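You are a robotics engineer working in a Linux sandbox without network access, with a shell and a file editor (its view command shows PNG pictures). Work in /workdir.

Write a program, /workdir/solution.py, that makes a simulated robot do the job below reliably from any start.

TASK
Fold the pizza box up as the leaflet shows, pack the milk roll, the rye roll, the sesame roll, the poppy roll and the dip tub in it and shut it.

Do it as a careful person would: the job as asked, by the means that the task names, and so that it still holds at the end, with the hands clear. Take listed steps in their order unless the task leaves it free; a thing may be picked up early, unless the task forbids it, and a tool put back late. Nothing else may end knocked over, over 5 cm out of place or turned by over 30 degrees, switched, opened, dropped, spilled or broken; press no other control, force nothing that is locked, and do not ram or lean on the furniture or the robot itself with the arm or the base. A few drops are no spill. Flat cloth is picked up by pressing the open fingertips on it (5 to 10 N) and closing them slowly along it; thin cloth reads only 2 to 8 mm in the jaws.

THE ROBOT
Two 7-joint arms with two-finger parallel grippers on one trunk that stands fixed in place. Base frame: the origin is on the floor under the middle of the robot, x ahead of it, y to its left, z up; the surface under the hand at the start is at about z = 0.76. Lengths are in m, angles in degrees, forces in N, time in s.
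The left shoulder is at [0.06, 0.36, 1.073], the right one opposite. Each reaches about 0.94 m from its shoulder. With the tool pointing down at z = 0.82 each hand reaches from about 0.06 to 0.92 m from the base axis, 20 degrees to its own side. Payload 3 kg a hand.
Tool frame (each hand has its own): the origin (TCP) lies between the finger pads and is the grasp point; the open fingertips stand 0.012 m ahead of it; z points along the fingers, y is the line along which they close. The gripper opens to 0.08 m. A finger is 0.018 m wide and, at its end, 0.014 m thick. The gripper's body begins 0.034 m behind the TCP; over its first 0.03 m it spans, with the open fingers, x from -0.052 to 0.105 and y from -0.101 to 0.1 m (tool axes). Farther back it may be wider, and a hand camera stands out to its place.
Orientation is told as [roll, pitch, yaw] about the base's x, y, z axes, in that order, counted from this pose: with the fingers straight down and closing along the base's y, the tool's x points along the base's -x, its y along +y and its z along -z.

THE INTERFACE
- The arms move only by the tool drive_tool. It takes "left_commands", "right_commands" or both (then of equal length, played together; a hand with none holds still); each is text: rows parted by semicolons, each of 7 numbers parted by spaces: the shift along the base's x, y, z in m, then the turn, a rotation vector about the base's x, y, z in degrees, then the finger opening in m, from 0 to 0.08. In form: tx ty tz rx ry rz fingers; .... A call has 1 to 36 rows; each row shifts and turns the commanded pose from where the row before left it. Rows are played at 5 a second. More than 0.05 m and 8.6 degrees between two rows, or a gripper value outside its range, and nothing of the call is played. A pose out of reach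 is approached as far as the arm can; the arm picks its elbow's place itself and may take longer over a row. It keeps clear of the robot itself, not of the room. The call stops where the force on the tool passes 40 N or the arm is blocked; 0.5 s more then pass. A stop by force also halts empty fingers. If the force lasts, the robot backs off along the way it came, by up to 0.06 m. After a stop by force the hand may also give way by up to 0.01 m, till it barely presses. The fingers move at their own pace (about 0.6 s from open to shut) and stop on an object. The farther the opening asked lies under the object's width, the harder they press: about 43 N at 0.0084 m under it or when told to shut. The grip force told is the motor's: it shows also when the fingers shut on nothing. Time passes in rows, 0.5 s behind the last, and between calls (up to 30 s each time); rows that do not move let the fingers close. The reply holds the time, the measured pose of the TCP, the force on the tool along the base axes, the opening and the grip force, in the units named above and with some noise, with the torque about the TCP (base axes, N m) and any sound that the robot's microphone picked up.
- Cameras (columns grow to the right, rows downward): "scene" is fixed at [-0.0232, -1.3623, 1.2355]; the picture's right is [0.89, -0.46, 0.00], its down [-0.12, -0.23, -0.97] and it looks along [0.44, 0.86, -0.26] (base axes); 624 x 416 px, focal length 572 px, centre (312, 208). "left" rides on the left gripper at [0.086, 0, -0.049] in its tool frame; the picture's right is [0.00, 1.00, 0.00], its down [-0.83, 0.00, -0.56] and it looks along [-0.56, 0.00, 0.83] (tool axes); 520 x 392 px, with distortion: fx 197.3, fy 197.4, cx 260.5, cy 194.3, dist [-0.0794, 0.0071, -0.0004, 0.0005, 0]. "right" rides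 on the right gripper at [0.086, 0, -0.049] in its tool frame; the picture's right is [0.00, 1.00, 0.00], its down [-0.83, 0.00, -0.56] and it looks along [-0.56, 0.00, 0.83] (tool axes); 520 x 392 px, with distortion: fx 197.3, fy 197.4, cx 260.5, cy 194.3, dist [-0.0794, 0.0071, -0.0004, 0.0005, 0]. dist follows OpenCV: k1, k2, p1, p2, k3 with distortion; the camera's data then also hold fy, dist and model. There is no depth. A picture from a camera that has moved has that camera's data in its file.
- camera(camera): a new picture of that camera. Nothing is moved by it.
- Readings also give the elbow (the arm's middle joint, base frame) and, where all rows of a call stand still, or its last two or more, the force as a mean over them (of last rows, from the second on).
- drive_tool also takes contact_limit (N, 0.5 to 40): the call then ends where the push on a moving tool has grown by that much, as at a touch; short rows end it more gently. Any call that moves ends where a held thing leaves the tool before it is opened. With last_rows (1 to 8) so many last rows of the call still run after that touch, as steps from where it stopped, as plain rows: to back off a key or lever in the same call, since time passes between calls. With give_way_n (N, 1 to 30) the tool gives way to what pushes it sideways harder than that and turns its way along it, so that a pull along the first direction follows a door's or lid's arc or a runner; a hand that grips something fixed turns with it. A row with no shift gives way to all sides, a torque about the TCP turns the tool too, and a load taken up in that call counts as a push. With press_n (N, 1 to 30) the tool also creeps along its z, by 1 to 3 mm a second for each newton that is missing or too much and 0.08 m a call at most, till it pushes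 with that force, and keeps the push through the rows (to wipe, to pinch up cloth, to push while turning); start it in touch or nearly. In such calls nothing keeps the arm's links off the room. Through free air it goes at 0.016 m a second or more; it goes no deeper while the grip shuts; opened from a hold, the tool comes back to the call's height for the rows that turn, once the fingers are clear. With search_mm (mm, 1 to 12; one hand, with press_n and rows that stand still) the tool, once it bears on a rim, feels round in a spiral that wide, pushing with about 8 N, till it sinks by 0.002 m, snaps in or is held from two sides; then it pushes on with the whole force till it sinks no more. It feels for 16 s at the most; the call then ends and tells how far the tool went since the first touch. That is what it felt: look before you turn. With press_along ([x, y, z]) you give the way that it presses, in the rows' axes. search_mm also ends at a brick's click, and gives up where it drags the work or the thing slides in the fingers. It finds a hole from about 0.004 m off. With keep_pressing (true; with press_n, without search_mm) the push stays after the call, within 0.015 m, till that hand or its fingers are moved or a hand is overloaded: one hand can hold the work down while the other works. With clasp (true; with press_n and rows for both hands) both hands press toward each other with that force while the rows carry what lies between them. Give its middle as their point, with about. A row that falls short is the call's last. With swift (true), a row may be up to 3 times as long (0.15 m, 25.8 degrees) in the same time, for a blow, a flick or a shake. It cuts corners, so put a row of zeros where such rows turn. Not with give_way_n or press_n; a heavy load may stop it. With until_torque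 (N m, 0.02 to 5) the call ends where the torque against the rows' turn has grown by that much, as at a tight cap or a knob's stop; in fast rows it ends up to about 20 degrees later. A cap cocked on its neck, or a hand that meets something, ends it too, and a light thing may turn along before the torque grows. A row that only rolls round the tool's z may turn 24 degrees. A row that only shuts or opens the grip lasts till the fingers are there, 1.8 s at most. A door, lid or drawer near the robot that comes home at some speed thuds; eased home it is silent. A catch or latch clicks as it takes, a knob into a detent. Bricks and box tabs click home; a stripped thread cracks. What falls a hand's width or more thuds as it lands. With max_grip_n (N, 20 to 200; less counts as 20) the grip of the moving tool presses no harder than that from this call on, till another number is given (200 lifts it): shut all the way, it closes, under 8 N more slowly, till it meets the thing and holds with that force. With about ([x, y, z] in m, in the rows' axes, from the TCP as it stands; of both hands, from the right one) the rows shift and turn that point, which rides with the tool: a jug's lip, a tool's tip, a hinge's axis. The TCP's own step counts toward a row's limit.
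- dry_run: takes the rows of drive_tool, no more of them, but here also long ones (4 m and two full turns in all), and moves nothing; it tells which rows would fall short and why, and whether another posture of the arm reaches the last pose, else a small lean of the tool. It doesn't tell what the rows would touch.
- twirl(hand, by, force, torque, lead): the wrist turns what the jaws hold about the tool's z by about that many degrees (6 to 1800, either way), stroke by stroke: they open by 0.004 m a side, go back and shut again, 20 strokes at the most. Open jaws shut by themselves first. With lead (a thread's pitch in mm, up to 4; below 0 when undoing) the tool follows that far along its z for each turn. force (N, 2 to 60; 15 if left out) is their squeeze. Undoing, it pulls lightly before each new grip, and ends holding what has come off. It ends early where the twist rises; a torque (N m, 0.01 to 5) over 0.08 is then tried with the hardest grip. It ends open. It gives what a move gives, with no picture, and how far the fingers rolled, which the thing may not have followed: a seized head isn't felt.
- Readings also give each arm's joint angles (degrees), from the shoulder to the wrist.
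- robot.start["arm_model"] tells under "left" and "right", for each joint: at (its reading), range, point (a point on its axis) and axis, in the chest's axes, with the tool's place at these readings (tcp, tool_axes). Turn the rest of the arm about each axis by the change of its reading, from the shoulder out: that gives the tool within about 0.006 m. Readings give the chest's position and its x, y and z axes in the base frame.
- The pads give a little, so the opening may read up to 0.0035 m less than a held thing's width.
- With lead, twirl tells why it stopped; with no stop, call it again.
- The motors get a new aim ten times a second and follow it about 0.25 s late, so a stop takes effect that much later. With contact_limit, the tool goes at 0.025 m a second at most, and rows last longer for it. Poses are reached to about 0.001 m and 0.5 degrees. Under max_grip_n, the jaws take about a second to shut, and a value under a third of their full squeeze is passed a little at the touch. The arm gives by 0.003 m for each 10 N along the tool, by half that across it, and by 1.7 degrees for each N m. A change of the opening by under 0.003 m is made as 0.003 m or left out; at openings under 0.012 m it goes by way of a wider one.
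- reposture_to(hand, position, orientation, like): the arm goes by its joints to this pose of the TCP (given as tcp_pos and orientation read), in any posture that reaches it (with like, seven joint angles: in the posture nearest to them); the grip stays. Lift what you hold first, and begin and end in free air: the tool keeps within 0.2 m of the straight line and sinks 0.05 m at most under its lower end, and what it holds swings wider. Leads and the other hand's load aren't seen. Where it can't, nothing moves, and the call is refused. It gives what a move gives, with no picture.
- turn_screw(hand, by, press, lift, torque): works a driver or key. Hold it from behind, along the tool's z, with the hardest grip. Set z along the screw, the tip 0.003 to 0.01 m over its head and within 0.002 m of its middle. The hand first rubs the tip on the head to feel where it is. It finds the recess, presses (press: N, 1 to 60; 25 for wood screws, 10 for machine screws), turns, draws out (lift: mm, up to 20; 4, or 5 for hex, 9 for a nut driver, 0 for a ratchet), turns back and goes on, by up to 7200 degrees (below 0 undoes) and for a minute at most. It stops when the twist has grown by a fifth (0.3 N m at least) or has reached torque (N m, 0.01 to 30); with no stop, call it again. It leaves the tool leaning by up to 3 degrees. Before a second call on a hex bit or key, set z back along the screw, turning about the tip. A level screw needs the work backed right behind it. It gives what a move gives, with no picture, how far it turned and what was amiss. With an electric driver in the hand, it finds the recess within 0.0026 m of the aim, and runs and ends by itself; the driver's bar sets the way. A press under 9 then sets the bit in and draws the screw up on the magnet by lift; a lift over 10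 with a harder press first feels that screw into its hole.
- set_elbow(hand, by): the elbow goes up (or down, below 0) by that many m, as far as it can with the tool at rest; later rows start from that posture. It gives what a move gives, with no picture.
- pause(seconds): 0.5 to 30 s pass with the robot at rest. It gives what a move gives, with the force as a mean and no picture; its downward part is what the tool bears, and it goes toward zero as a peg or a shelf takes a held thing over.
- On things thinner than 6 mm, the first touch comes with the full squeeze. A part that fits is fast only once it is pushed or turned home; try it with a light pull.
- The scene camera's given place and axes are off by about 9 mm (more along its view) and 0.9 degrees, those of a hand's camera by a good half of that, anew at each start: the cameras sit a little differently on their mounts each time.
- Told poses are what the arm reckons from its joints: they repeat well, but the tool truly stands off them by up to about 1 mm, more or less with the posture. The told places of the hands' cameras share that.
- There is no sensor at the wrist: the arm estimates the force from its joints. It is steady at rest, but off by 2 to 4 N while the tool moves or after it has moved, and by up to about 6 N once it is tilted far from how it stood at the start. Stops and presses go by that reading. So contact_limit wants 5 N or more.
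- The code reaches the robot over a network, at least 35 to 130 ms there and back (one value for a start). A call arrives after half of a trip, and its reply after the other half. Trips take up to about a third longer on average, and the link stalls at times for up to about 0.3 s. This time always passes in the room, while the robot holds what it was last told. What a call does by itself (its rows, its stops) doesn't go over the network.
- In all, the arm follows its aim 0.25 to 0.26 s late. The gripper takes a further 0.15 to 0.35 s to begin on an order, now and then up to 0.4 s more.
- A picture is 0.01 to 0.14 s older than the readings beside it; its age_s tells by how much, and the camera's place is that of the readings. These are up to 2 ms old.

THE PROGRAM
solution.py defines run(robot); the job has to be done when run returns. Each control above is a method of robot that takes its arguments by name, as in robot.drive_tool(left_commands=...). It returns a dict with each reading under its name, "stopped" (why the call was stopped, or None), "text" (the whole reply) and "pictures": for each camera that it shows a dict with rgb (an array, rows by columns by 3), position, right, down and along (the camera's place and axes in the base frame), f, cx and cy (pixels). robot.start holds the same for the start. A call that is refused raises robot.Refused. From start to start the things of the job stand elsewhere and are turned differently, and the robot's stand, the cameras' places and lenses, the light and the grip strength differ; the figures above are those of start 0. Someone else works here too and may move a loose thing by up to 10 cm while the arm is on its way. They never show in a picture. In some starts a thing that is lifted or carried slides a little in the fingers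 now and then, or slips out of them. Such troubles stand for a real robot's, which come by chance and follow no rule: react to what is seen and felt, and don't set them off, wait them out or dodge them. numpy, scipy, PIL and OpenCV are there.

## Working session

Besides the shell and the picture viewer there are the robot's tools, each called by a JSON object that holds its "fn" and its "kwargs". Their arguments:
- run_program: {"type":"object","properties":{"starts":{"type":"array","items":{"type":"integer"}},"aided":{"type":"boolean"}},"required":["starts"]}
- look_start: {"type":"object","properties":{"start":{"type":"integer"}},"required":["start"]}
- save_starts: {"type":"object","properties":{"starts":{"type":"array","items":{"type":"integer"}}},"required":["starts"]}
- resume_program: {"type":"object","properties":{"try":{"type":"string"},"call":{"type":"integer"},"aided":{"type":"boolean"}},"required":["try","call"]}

Start 0 reads:
time_s: 0.0
left_tcp_pos: [0.5216, 0.2361, 1.1009]
left_orientation: [0.0, 0.0, 0.0]
left_contact_force: [0.0, 0.0, 0.0]
left_ft_torque: [0.0, 0.0, 0.0]
left_gripper_width: 0.0801
left_finger_force: 0.2
left_joint angles: [7.7, -13.3, 6.9, 128.8, 1.7, 64.4, 13.6]
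left_elbow: [0.0651, 0.3491, 1.3989]
right_tcp_pos: [0.5565, -0.3137, 1.052]
right_orientation: [0.0, 0.0, 0.0]
right_contact_force: [0.0, 0.0, 0.0]
right_ft_torque: [0.0, 0.0, 0.0]
right_gripper_width: 0.0801
right_finger_force: 0.0
right_joint angles: [2.0, -7.1, 3.3, 129.8, 0.5, 57.3, 4.9]
right_elbow: [0.102, -0.354, 1.3971]
chest position: [-0.0001, 0.0, 1.0731]
chest axes: [[1.0, 0.0, 0.0], [0.0, 1.0, 0.0], [0.0, 0.0, 1.0]]
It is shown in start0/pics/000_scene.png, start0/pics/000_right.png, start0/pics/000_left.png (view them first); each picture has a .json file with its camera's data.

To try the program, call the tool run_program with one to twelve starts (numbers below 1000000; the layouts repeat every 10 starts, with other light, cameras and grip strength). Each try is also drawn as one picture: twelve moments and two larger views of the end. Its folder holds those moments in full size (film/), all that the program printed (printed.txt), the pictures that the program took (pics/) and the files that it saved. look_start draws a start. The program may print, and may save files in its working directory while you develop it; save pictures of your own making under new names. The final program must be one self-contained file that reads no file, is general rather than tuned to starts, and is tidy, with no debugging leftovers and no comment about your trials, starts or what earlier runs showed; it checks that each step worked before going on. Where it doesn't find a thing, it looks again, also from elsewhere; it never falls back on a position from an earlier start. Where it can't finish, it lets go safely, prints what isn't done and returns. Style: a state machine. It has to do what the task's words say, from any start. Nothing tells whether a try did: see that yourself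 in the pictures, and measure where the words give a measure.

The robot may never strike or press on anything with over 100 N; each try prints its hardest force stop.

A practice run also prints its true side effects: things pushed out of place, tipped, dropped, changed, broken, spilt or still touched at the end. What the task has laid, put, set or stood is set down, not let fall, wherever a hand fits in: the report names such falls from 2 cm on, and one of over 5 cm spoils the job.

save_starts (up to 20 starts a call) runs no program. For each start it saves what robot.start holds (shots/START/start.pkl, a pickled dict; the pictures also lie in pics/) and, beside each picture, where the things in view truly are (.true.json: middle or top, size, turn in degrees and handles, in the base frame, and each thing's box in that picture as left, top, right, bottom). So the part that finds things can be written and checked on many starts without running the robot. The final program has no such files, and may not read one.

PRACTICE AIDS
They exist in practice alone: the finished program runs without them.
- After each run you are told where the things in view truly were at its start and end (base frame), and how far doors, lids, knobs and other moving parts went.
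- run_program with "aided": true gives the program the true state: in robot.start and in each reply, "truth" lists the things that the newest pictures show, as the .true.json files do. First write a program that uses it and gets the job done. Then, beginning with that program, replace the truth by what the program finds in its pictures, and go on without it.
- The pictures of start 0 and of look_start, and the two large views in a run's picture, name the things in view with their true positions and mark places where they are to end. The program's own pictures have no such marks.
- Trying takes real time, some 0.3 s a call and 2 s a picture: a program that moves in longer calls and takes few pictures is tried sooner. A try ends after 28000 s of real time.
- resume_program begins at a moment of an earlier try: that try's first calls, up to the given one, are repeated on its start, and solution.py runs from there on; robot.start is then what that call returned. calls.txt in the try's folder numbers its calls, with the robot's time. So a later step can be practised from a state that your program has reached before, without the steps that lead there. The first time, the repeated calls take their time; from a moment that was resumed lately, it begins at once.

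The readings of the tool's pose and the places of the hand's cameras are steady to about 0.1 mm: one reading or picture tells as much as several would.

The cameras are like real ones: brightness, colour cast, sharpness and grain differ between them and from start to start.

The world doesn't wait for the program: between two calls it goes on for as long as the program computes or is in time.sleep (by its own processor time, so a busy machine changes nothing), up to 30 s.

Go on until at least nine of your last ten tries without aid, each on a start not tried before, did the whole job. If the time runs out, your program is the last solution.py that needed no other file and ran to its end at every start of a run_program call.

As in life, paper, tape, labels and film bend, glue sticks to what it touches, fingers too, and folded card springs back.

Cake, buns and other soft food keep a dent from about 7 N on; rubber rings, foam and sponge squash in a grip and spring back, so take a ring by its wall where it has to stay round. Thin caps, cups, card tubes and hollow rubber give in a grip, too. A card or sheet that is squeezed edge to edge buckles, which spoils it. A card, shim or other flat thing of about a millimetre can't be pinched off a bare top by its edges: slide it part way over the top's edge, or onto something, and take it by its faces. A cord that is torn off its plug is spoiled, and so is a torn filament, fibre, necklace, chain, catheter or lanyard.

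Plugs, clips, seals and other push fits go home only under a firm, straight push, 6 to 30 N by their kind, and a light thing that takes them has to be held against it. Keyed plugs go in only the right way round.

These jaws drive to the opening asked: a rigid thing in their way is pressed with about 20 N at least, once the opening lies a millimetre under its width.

```bash
cd /workdir; ls -laR . | head -50; for f in start0/pics/*.json; do echo $f; cat $f; echo; done; nproc; free -g; python3 -V; pip list 2>/dev/null
```

```text
.:
total 16
drwxr-xr-x  4 agent agent 4096 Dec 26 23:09 .
drwxr-xr-x 22 root  root  4096 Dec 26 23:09 ..
drwxr-xr-x  2 agent agent 4096 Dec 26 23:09 pics
drwxr-xr-x  3 agent agent 4096 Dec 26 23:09 start0

./pics:
total 8
drwxr-xr-x 2 agent agent 4096 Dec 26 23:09 .
drwxr-xr-x 4 agent agent 4096 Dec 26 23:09 ..

./start0:
total 12
drwxr-xr-x 3 agent agent 4096 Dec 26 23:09 .
drwxr-xr-x 4 agent agent 4096 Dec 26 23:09 ..
drwxr-xr-x 2 agent agent 4096 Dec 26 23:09 pics

./start0/pics:
total 960
drwxr-xr-x 2 agent agent   4096 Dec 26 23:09 .
drwxr-xr-x 3 agent agent   4096 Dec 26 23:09 ..
-rw-r--r-- 1 agent agent    276 Jan  1  1970 000_left.json
-rw-r--r-- 1 agent agent 275290 Jan  1  1970 000_left.png
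-rw-r--r-- 1 agent agent    272 Jan  1  1970 000_right.json
-rw-r--r-- 1 agent agent 278191 Jan  1  1970 000_right.png
-rw-r--r-- 1 agent agent    200 Jan  1  1970 000_scene.json
-rw-r--r-- 1 agent agent 401798 Jan  1  1970 000_scene.png
start0/pics/000_left.json
{"position": [0.4357, 0.2367, 1.1496], "right": [0.0005, 1.0, -0.0004], "down": [0.8262, -0.0002, 0.5635], "along": [0.5635, -0.0006, -0.8262], "f": 197.3, "cx": 260.5, "cy": 194.3, "fy": 197.4, "dist": [-0.0794, 0.0071, -0.0004, 0.0005, 0], "model": "radial", "age_s": 0.048}
start0/pics/000_right.json
{"position": [0.4704, -0.3147, 1.1011], "right": [-0.0, 1.0, -0.0002], "down": [0.826, 0.0002, 0.5637], "along": [0.5637, -0.0002, -0.826], "f": 197.3, "cx": 260.5, "cy": 194.3, "fy": 197.4, "dist": [-0.0794, 0.0071, -0.0004, 0.0005, 0], "model": "radial", "age_s": 0.044}
start0/pics/000_scene.json
{"position": [-0.0232, -1.3623, 1.2355], "right": [0.8893, -0.4574, 0.0], "down": [-0.1186, -0.2306, -0.9658], "along": [0.4418, 0.8588, -0.2593], "f": 571.5, "cx": 312.0, "cy": 208.0, "age_s": 0.036}
2
               total        used        free      shared  buff/cache   available
Mem:               3           0           3           0           0           3
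Swap:              0           0           0
Python 3.13.15
```

View /workdir/start0/pics/000_scene.png

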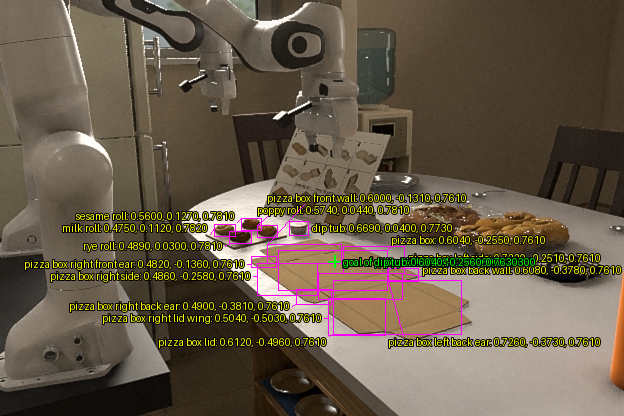

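View /workdir/start0/pics/000_right.png

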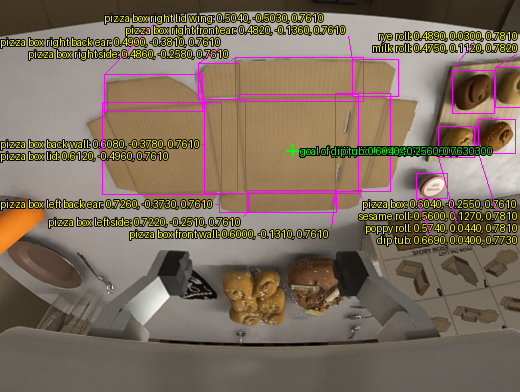

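View /workdir/start0/pics/000_left.png

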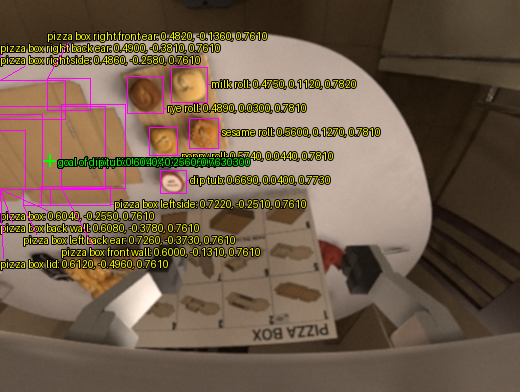

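{"fn": "save_starts", "kwargs": {"starts": [0,1,2,3,4,5,6,7,8,9,10,11,12,13,14,15,16,17,18,19]}}

```text
shots/0: start.pkl, pics/000_scene.true.json, pics/000_right.true.json, pics/000_left.true.json
shots/1: start.pkl, pics/000_scene.true.json, pics/000_right.true.json, pics/000_left.true.json
shots/2: start.pkl, pics/000_scene.true.json, pics/000_right.true.json, pics/000_left.true.json
shots/3: start.pkl, pics/000_scene.true.json, pics/000_right.true.json, pics/000_left.true.json
shots/4: start.pkl, pics/000_scene.true.json, pics/000_right.true.json, pics/000_left.true.json
shots/5: start.pkl, pics/000_scene.true.json, pics/000_right.true.json, pics/000_left.true.json
shots/6: start.pkl, pics/000_scene.true.json, pics/000_right.true.json, pics/000_left.true.json
shots/7: start.pkl, pics/000_scene.true.json, pics/000_right.true.json, pics/000_left.true.json
shots/8: start.pkl, pics/000_scene.true.json, pics/000_right.true.json, pics/000_left.true.json
shots/9: start.pkl, pics/000_scene.true.json, pics/000_right.true.json, pics/000_left.true.json
shots/10: start.pkl, pics/000_scene.true.json, pics/000_right.true.json, pics/000_left.true.json
shots/11: start.pkl, pics/000_scene.true.json, pics/000_right.true.json, pics/000_left.true.json
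shots/12: start.pkl, pics/000_scene.true.json, pics/000_right.true.json, pics/000_left.true.json
shots/13: start.pkl, pics/000_scene.true.json, pics/000_right.true.json, pics/000_left.true.json
shots/14: start.pkl, pics/000_scene.true.json, pics/000_right.true.json, pics/000_left.true.json
shots/15: start.pkl, pics/000_scene.true.json, pics/000_right.true.json, pics/000_left.true.json
shots/16: start.pkl, pics/000_scene.true.json, pics/000_right.true.json, pics/000_left.true.json
shots/17: start.pkl, pics/000_scene.true.json, pics/000_right.true.json, pics/000_left.true.json
shots/18: start.pkl, pics/000_scene.true.json, pics/000_right.true.json, pics/000_left.true.json
shots/19: start.pkl, pics/000_scene.true.json, pics/000_right.true.json, pics/000_left.true.json
```

```bash
cd /workdir; ls -R | head -80; python3 -c "import numpy, scipy, cv2, PIL; print(numpy.__version__, scipy.__version__, cv2.__version__, PIL.__version__)"; python3 -c "import matplotlib" ; python3 -c "import mujoco"; which gcc g++
```

```text
.:
pics
shots
start0

./pics:

./shots:
0
1
10
11
12
13
14
15
16
17
18
19
2
3
4
5
6
7
8
9

./shots/0:
pics
start.pkl

./shots/0/pics:
000_left.json
000_left.png
000_left.true.json
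000_right.json
000_right.png
000_right.true.json
000_scene.json
000_scene.png
000_scene.true.json

./shots/1:
pics
start.pkl

./shots/1/pics:
000_left.json
000_left.png
000_left.true.json
000_right.json
000_right.png
000_right.true.json
000_scene.json
000_scene.png
000_scene.true.json

./shots/10:
pics
start.pkl

./shots/10/pics:
000_left.json
000_left.png
000_left.true.json
000_right.json
000_right.png
000_right.true.json
000_scene.json
000_scene.png
000_scene.true.json

./shots/11:
pics
start.pkl

./shots/11/pics:
000_left.json
2.3.5 1.16.1 4.12.0 12.3.0Traceback (most recent call last):
  File "<string>", line 1, in <module>
    import matplotlib
ModuleNotFoundError: No module named 'matplotlib'
which: no gcc in (/usr/local/sbin:/usr/local/bin:/usr/sbin:/usr/bin:/sbin:/bin)
which: no g++ in (/usr/local/sbin:/usr/local/bin:/usr/sbin:/usr/bin:/sbin:/bin)
```

```bash
cd /workdir; cat shots/0/pics/000_right.true.json; echo; cat shots/0/pics/000_scene.true.json; echo; python3 -c "
import pickle
d=pickle.load(open('shots/0/start.pkl','rb'))
for k,v in d.items():
    if k=='pictures':
        for c,p in v.items(): print(c,{a:(b if a!='rgb' else b.shape) for a,b in p.items()})
    else: print(k,':',v)
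"
```

```text
{"time_s": 0.0, "things": [{"name": "pizza box", "centre": [0.604, -0.255, 0.761], "size": [0.183, 0.193, 0.003], "yaw": -178.0, "tilt": 0, "foot_top_z": [0.76, 0.763], "box": [237, 94, 358, 193]}, {"name": "milk roll", "centre": [0.475, 0.112, 0.782], "size": [0.054, 0.05, 0.027], "yaw": -80.0, "tilt": 0, "foot_top_z": [0.768, 0.795], "box": [495, 67, 538, 107]}, {"name": "pizza box inside", "top": [0.604, -0.256, 0.763], "size": [0.156, 0.156], "yaw": -178.0}, {"name": "rye roll", "centre": [0.489, 0.03, 0.781], "size": [0.054, 0.05, 0.027], "yaw": -55.0, "tilt": 0, "foot_top_z": [0.768, 0.795], "box": [452, 70, 494, 113]}, {"name": "sesame roll", "centre": [0.56, 0.127, 0.781], "size": [0.054, 0.05, 0.026], "yaw": -30.0, "tilt": 0, "foot_top_z": [0.768, 0.794], "box": [478, 119, 515, 153]}, {"name": "poppy roll", "centre": [0.574, 0.044, 0.781], "size": [0.054, 0.05, 0.027], "yaw": -5.0, "tilt": 0, "foot_top_z": [0.768, 0.795], "box": [438, 126, 474, 157]}, {"name": "dip tub", "centre": [0.669, 0.04, 0.773], "size": [0.053, 0.053, 0.026], "yaw": -88.0, "tilt": 0, "foot_top_z": [0.76, 0.786], "box": [416, 173, 447, 198]}, {"name": "pizza box back wall", "centre": [0.608, -0.378, 0.761], "moves": "turns", "axis": [-1.0, -0.03, 0.0], "pivot": [0.607, -0.351, 0.761], "now": -0.0, "shut_open": [90.0, 0.0], "box": [204, 99, 245, 193]}, {"name": "pizza box right side", "centre": [0.486, -0.258, 0.761], "moves": "turns", "axis": [-0.03, 1.0, 0.0], "pivot": [0.512, -0.258, 0.761], "now": 0.0, "shut_open": [90.0, 0.0], "box": [235, 57, 363, 101]}, {"name": "pizza box right back ear", "centre": [0.49, -0.381, 0.761], "handles": [[0.495, -0.403, 0.761]], "moves": "turns", "axis": [-1.0, -0.03, 0.0], "pivot": [0.488, -0.352, 0.761], "now": 0.0, "shut_open": [90.0, 0.0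], "box": [198, 63, 239, 99]}, {"name": "pizza box left side", "centre": [0.722, -0.251, 0.761], "moves": "turns", "axis": [0.03, -1.0, 0.0], "pivot": [0.695, -0.252, 0.761], "now": 0.0, "shut_open": [90.0, 0.0], "box": [247, 190, 336, 212]}, {"name": "pizza box left back ear", "centre": [0.726, -0.373, 0.761], "handles": [[0.716, -0.396, 0.761]], "moves": "turns", "axis": [-1.0, -0.03, 0.0], "pivot": [0.725, -0.344, 0.761], "now": 0.0, "shut_open": [90.0, 0.0], "box": [219, 193, 248, 212]}, {"name": "pizza box front wall", "centre": [0.6, -0.131, 0.761], "moves": "turns", "axis": [1.0, 0.03, 0.0], "pivot": [0.601, -0.158, 0.761], "now": -0.0, "shut_open": [90.0, 0.0], "box": [335, 93, 390, 191]}, {"name": "pizza box lid", "centre": [0.612, -0.496, 0.761], "moves": "turns", "axis": [-1.0, -0.03, 0.0], "pivot": [0.609, -0.404, 0.761], "now": 0.0, "shut_open": [90.0, 0.0], "box": [102, 102, 221, 194]}, {"name": "pizza box right front ear", "centre": [0.482, -0.136, 0.761], "handles": [[0.485, -0.113, 0.761]], "moves": "turns", "axis": [1.0, 0.03, 0.0], "pivot": [0.482, -0.165, 0.761], "now": -0.0, "shut_open": [90.0, 0.0], "box": [352, 59, 398, 96]}, {"name": "pizza box right lid wing", "centre": [0.504, -0.503, 0.761], "handles": [[0.488, -0.516, 0.761]], "moves": "turns", "axis": [-0.03, 1.0, 0.0], "pivot": [0.525, -0.499, 0.761], "now": 0.0, "shut_open": [90.0, 0.0], "box": [104, 74, 202, 111]}]}
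{"time_s": 0.0, "things": [{"name": "pizza box", "centre": [0.604, -0.255, 0.761], "size": [0.183, 0.193, 0.003], "yaw": -178.0, "tilt": 0, "foot_top_z": [0.76, 0.763], "box": [278, 250, 387, 290]}, {"name": "milk roll", "centre": [0.475, 0.112, 0.782], "size": [0.054, 0.05, 0.027], "yaw": -80.0, "tilt": 0, "foot_top_z": [0.768, 0.795], "box": [214, 224, 235, 236]}, {"name": "pizza box inside", "top": [0.604, -0.256, 0.763], "size": [0.156, 0.156], "yaw": -178.0}, {"name": "rye roll", "centre": [0.489, 0.03, 0.781], "size": [0.054, 0.05, 0.027], "yaw": -55.0, "tilt": 0, "foot_top_z": [0.768, 0.795], "box": [229, 231, 251, 243]}, {"name": "sesame roll", "centre": [0.56, 0.127, 0.781], "size": [0.054, 0.05, 0.026], "yaw": -30.0, "tilt": 0, "foot_top_z": [0.768, 0.794], "box": [241, 218, 261, 230]}, {"name": "poppy roll", "centre": [0.574, 0.044, 0.781], "size": [0.054, 0.05, 0.027], "yaw": -5.0, "tilt": 0, "foot_top_z": [0.768, 0.795], "box": [257, 225, 277, 237]}, {"name": "dip tub", "centre": [0.669, 0.04, 0.773], "size": [0.053, 0.053, 0.026], "yaw": -88.0, "tilt": 0, "foot_top_z": [0.76, 0.786], "box": [289, 221, 308, 235]}, {"name": "pizza box back wall", "centre": [0.608, -0.378, 0.761], "moves": "turns", "axis": [-1.0, -0.03, 0.0], "pivot": [0.607, -0.351, 0.761], "now": -0.0, "shut_open": [90.0, 0.0], "box": [318, 273, 402, 299]}, {"name": "pizza box right side", "centre": [0.486, -0.258, 0.761], "moves": "turns", "axis": [-0.03, 1.0, 0.0], "pivot": [0.512, -0.258, 0.761], "now": 0.0, "shut_open": [90.0, 0.0], "box": [257, 263, 317, 295]}, {"name": "pizza box right back ear", "centre": [0.49, -0.381, 0.761], "handles": [[0.495, -0.403, 0.761]], "moves": "turns", "axis": [-1.0, -0.03, 0.0], "pivot": [0.488, -0.352, 0.761], "now": 0.0, "shut_open": [90.0, 0.0], "box":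 [296, 289, 331, 304]}, {"name": "pizza box left side", "centre": [0.722, -0.251, 0.761], "moves": "turns", "axis": [0.03, -1.0, 0.0], "pivot": [0.695, -0.252, 0.761], "now": 0.0, "shut_open": [90.0, 0.0], "box": [343, 246, 404, 273]}, {"name": "pizza box left back ear", "centre": [0.726, -0.373, 0.761], "handles": [[0.716, -0.396, 0.761]], "moves": "turns", "axis": [-1.0, -0.03, 0.0], "pivot": [0.725, -0.344, 0.761], "now": 0.0, "shut_open": [90.0, 0.0], "box": [388, 268, 418, 281]}, {"name": "pizza box front wall", "centre": [0.6, -0.131, 0.761], "moves": "turns", "axis": [1.0, 0.03, 0.0], "pivot": [0.601, -0.158, 0.761], "now": -0.0, "shut_open": [90.0, 0.0], "box": [267, 244, 341, 263]}, {"name": "pizza box lid", "centre": [0.612, -0.496, 0.761], "moves": "turns", "axis": [-1.0, -0.03, 0.0], "pivot": [0.609, -0.404, 0.761], "now": 0.0, "shut_open": [90.0, 0.0], "box": [333, 280, 461, 334]}, {"name": "pizza box right front ear", "centre": [0.482, -0.136, 0.761], "handles": [[0.485, -0.113, 0.761]], "moves": "turns", "axis": [1.0, 0.03, 0.0], "pivot": [0.482, -0.165, 0.761], "now": -0.0, "shut_open": [90.0, 0.0], "box": [251, 256, 276, 267]}, {"name": "pizza box right lid wing", "centre": [0.504, -0.503, 0.761], "handles": [[0.488, -0.516, 0.761]], "moves": "turns", "axis": [-0.03, 1.0, 0.0], "pivot": [0.525, -0.499, 0.761], "now": 0.0, "shut_open": [90.0, 0.0], "box": [328, 298, 385, 335]}]}
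stopped : None
text : time_s: 0.0
left_tcp_pos: [0.5216, 0.2361, 1.1009]
left_orientation: [0.0, 0.0, 0.0]
left_contact_force: [0.0, 0.0, 0.0]
left_ft_torque: [0.0, 0.0, 0.0]
left_gripper_width: 0.0801
left_finger_force: 0.2
left_joint angles: [7.7, -13.3, 6.9, 128.8, 1.7, 64.4, 13.6]
left_elbow: [0.0651, 0.3491, 1.3989]
right_tcp_pos: [0.5565, -0.3137, 1.052]
right_orientation: [0.0, 0.0, 0.0]
right_contact_force: [0.0, 0.0, 0.0]
right_ft_torque: [0.0, 0.0, 0.0]
right_gripper_width: 0.0801
right_finger_force: 0.0
right_joint angles: [2.0, -7.1, 3.3, 129.8, 0.5, 57.3, 4.9]
right_elbow: [0.102, -0.354, 1.3971]
chest position: [-0.0001, 0.0, 1.0731]
chest axes: [[1.0, 0.0, 0.0], [0.0, 1.0, 0.0], [0.0, 0.0, 1.0]]
time_s : 0.0
left_tcp_pos : [0.5216, 0.2361, 1.1009]
left_orientation : [0.0, 0.0, 0.0]
left_contact_force : [0.0, 0.0, 0.0]
left_ft_torque : [0.0, 0.0, 0.0]
left_gripper_width : 0.0801
left_finger_force : 0.2
left_joint angles : [7.7, -13.3, 6.9, 128.8, 1.7, 64.4, 13.6]
left_elbow : [0.0651, 0.3491, 1.3989]
right_tcp_pos : [0.5565, -0.3137, 1.052]
right_orientation : [0.0, 0.0, 0.0]
right_contact_force : [0.0, 0.0, 0.0]
right_ft_torque : [0.0, 0.0, 0.0]
right_gripper_width : 0.0801
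right_finger_force : 0.0
right_joint angles : [2.0, -7.1, 3.3, 129.8, 0.5, 57.3, 4.9]
right_elbow : [0.102, -0.354, 1.3971]
chest position : [-0.0001, 0.0, 1.0731]
chest axes : [[1.0, 0.0, 0.0], [0.0, 1.0, 0.0], [0.0, 0.0, 1.0]]
scene {'position': array([-0.0232, -1.3623,  1.2355]), 'right': array([ 0.8893, -0.4574,  0.    ]), 'down': array([-0.1186, -0.2306, -0.9658]), 'along': array([ 0.4418,  0.8588, -0.2593]), 'f': 571.5, 'cx': 312.0, 'cy': 208.0, 'age_s': 0.036, 'rgb': (416, 624, 3)}
right {'position': array([ 0.4704, -0.3147,  1.1011]), 'right': array([-0.e+00,  1.e+00, -2.e-04]), 'down': array([8.260e-01, 2.000e-04, 5.637e-01]), 'along': array([ 5.637e-01, -2.000e-04, -8.260e-01]), 'f': 197.3, 'cx': 260.5, 'cy': 194.3, 'fy': 197.4, 'dist': array([-0.0794,  0.0071, -0.0004,  0.0005,  0.    ]), 'model': 'radial', 'age_s': 0.044, 'rgb': (392, 520, 3)}
left {'position': array([0.4357, 0.2367, 1.1496]), 'right': array([ 5.e-04,  1.e+00, -4.e-04]), 'down': array([ 8.262e-01, -2.000e-04,  5.635e-01]), 'along': array([ 5.635e-01, -6.000e-04, -8.262e-01]), 'f': 197.3, 'cx': 260.5, 'cy': 194.3, 'fy': 197.4, 'dist': array([-0.0794,  0.0071, -0.0004,  0.0005,  0.    ]), 'model': 'radial', 'age_s': 0.048, 'rgb': (392, 520, 3)}
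arm_model : {'left': {'at': [7.67, -13.33, 6.91, 128.85, 1.74, 64.38, 13.64], 'range': [[-164.0, 164.0], [-99.0, 99.0], [-164.0, 164.0], [6.0, 174.0], [-164.0, 164.0], [-33.0, 179.0], [-209.0, 119.0]], 'point': [[0.06, 0.36, 0.0], [0.06, 0.36, 0.0], [-0.0122, 0.3697, 0.3075], [0.0654, 0.3493, 0.3264], [0.436, 0.2568, 0.2348], [0.436, 0.2568, 0.2348], [0.5216, 0.236, 0.1279]], 'axis': [[0.0, 0.0, -1.0], [0.1335, 0.9911, 0.0], [0.2285, -0.0308, -0.973], [0.2485, 0.9682, 0.0277], [-0.8765, 0.2126, 0.432], [0.2359, 0.9718, 0.0004], [-0.0005, -0.0003, 1.0]], 'slides': [False, False, False, False, False, False, False], 'tcp': [0.5216, 0.2361, 0.0279], 'tool_axes': [[-1.0, 0.0, -0.0005], [0.0, 1.0, 0.0003], [0.0005, 0.0003, -1.0]]}, 'right': {'at': [1.97, -7.14, 3.27, 129.78, 0.49, 57.32, 4.94], 'range': [[-164.0, 164.0], [-99.0, 99.0], [-164.0, 164.0], [6.0, 174.0], [-164.0, 164.0], [-33.0, 179.0], [-209.0, 119.0]], 'point': [[0.06, -0.36, 0.0], [0.06, -0.36, 0.0], [0.0208, -0.3614, 0.3136], [0.1023, -0.3538, 0.3238], [0.4687, -0.3214, 0.1861], [0.4687, -0.3214, 0.1861], [0.5564, -0.3137, 0.0791]], 'axis': [[0.0, 0.0, 1.0], [-0.0344, 0.9994, 0.0], [-0.1241, -0.0043, 0.9923], [-0.0909, 0.9958, -0.0071], [0.8388, 0.0728, -0.5395], [-0.0863, 0.9963, 0.0001], [0.0004, 0.0002, -1.0]], 'slides': [False, False, False, False, False, False, False], 'tcp': [0.5564, -0.3137, -0.0209], 'tool_axes': [[-1.0, -0.0002, -0.0004], [-0.0002, 1.0, 0.0002], [0.0004, 0.0002, -1.0]]}}
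```

```bash
cd /workdir; mkdir -p tmp; python3 -c "
import cv2,numpy as np
ims=[cv2.imread(f'shots/{i}/pics/000_scene.png') for i in range(10)]
print([i.shape for i in ims])
ims=[cv2.resize(i,(624,416)) for i in ims]
cv2.imwrite('tmp/a.png',np.vstack([np.hstack(ims[0:3]),np.hstack(ims[3:6]),np.hstack(ims[6:9])]))
im=cv2.imread('shots/0/pics/000_left.png')
cv2.imwrite('tmp/b.png',cv2.resize(im[::-1,::-1],None,fx=3,fy=3,interpolation=cv2.INTER_CUBIC))
im=cv2.imread('shots/0/pics/000_right.png')
cv2.imwrite('tmp/c.png',cv2.resize(im,None,fx=3,fy=3,interpolation=cv2.INTER_CUBIC))
"
```

```text
[(416, 624, 3), (416, 624, 3), (416, 624, 3), (416, 624, 3), (416, 624, 3), (416, 624, 3), (416, 624, 3), (416, 624, 3), (416, 624, 3), (416, 624, 3)]
```

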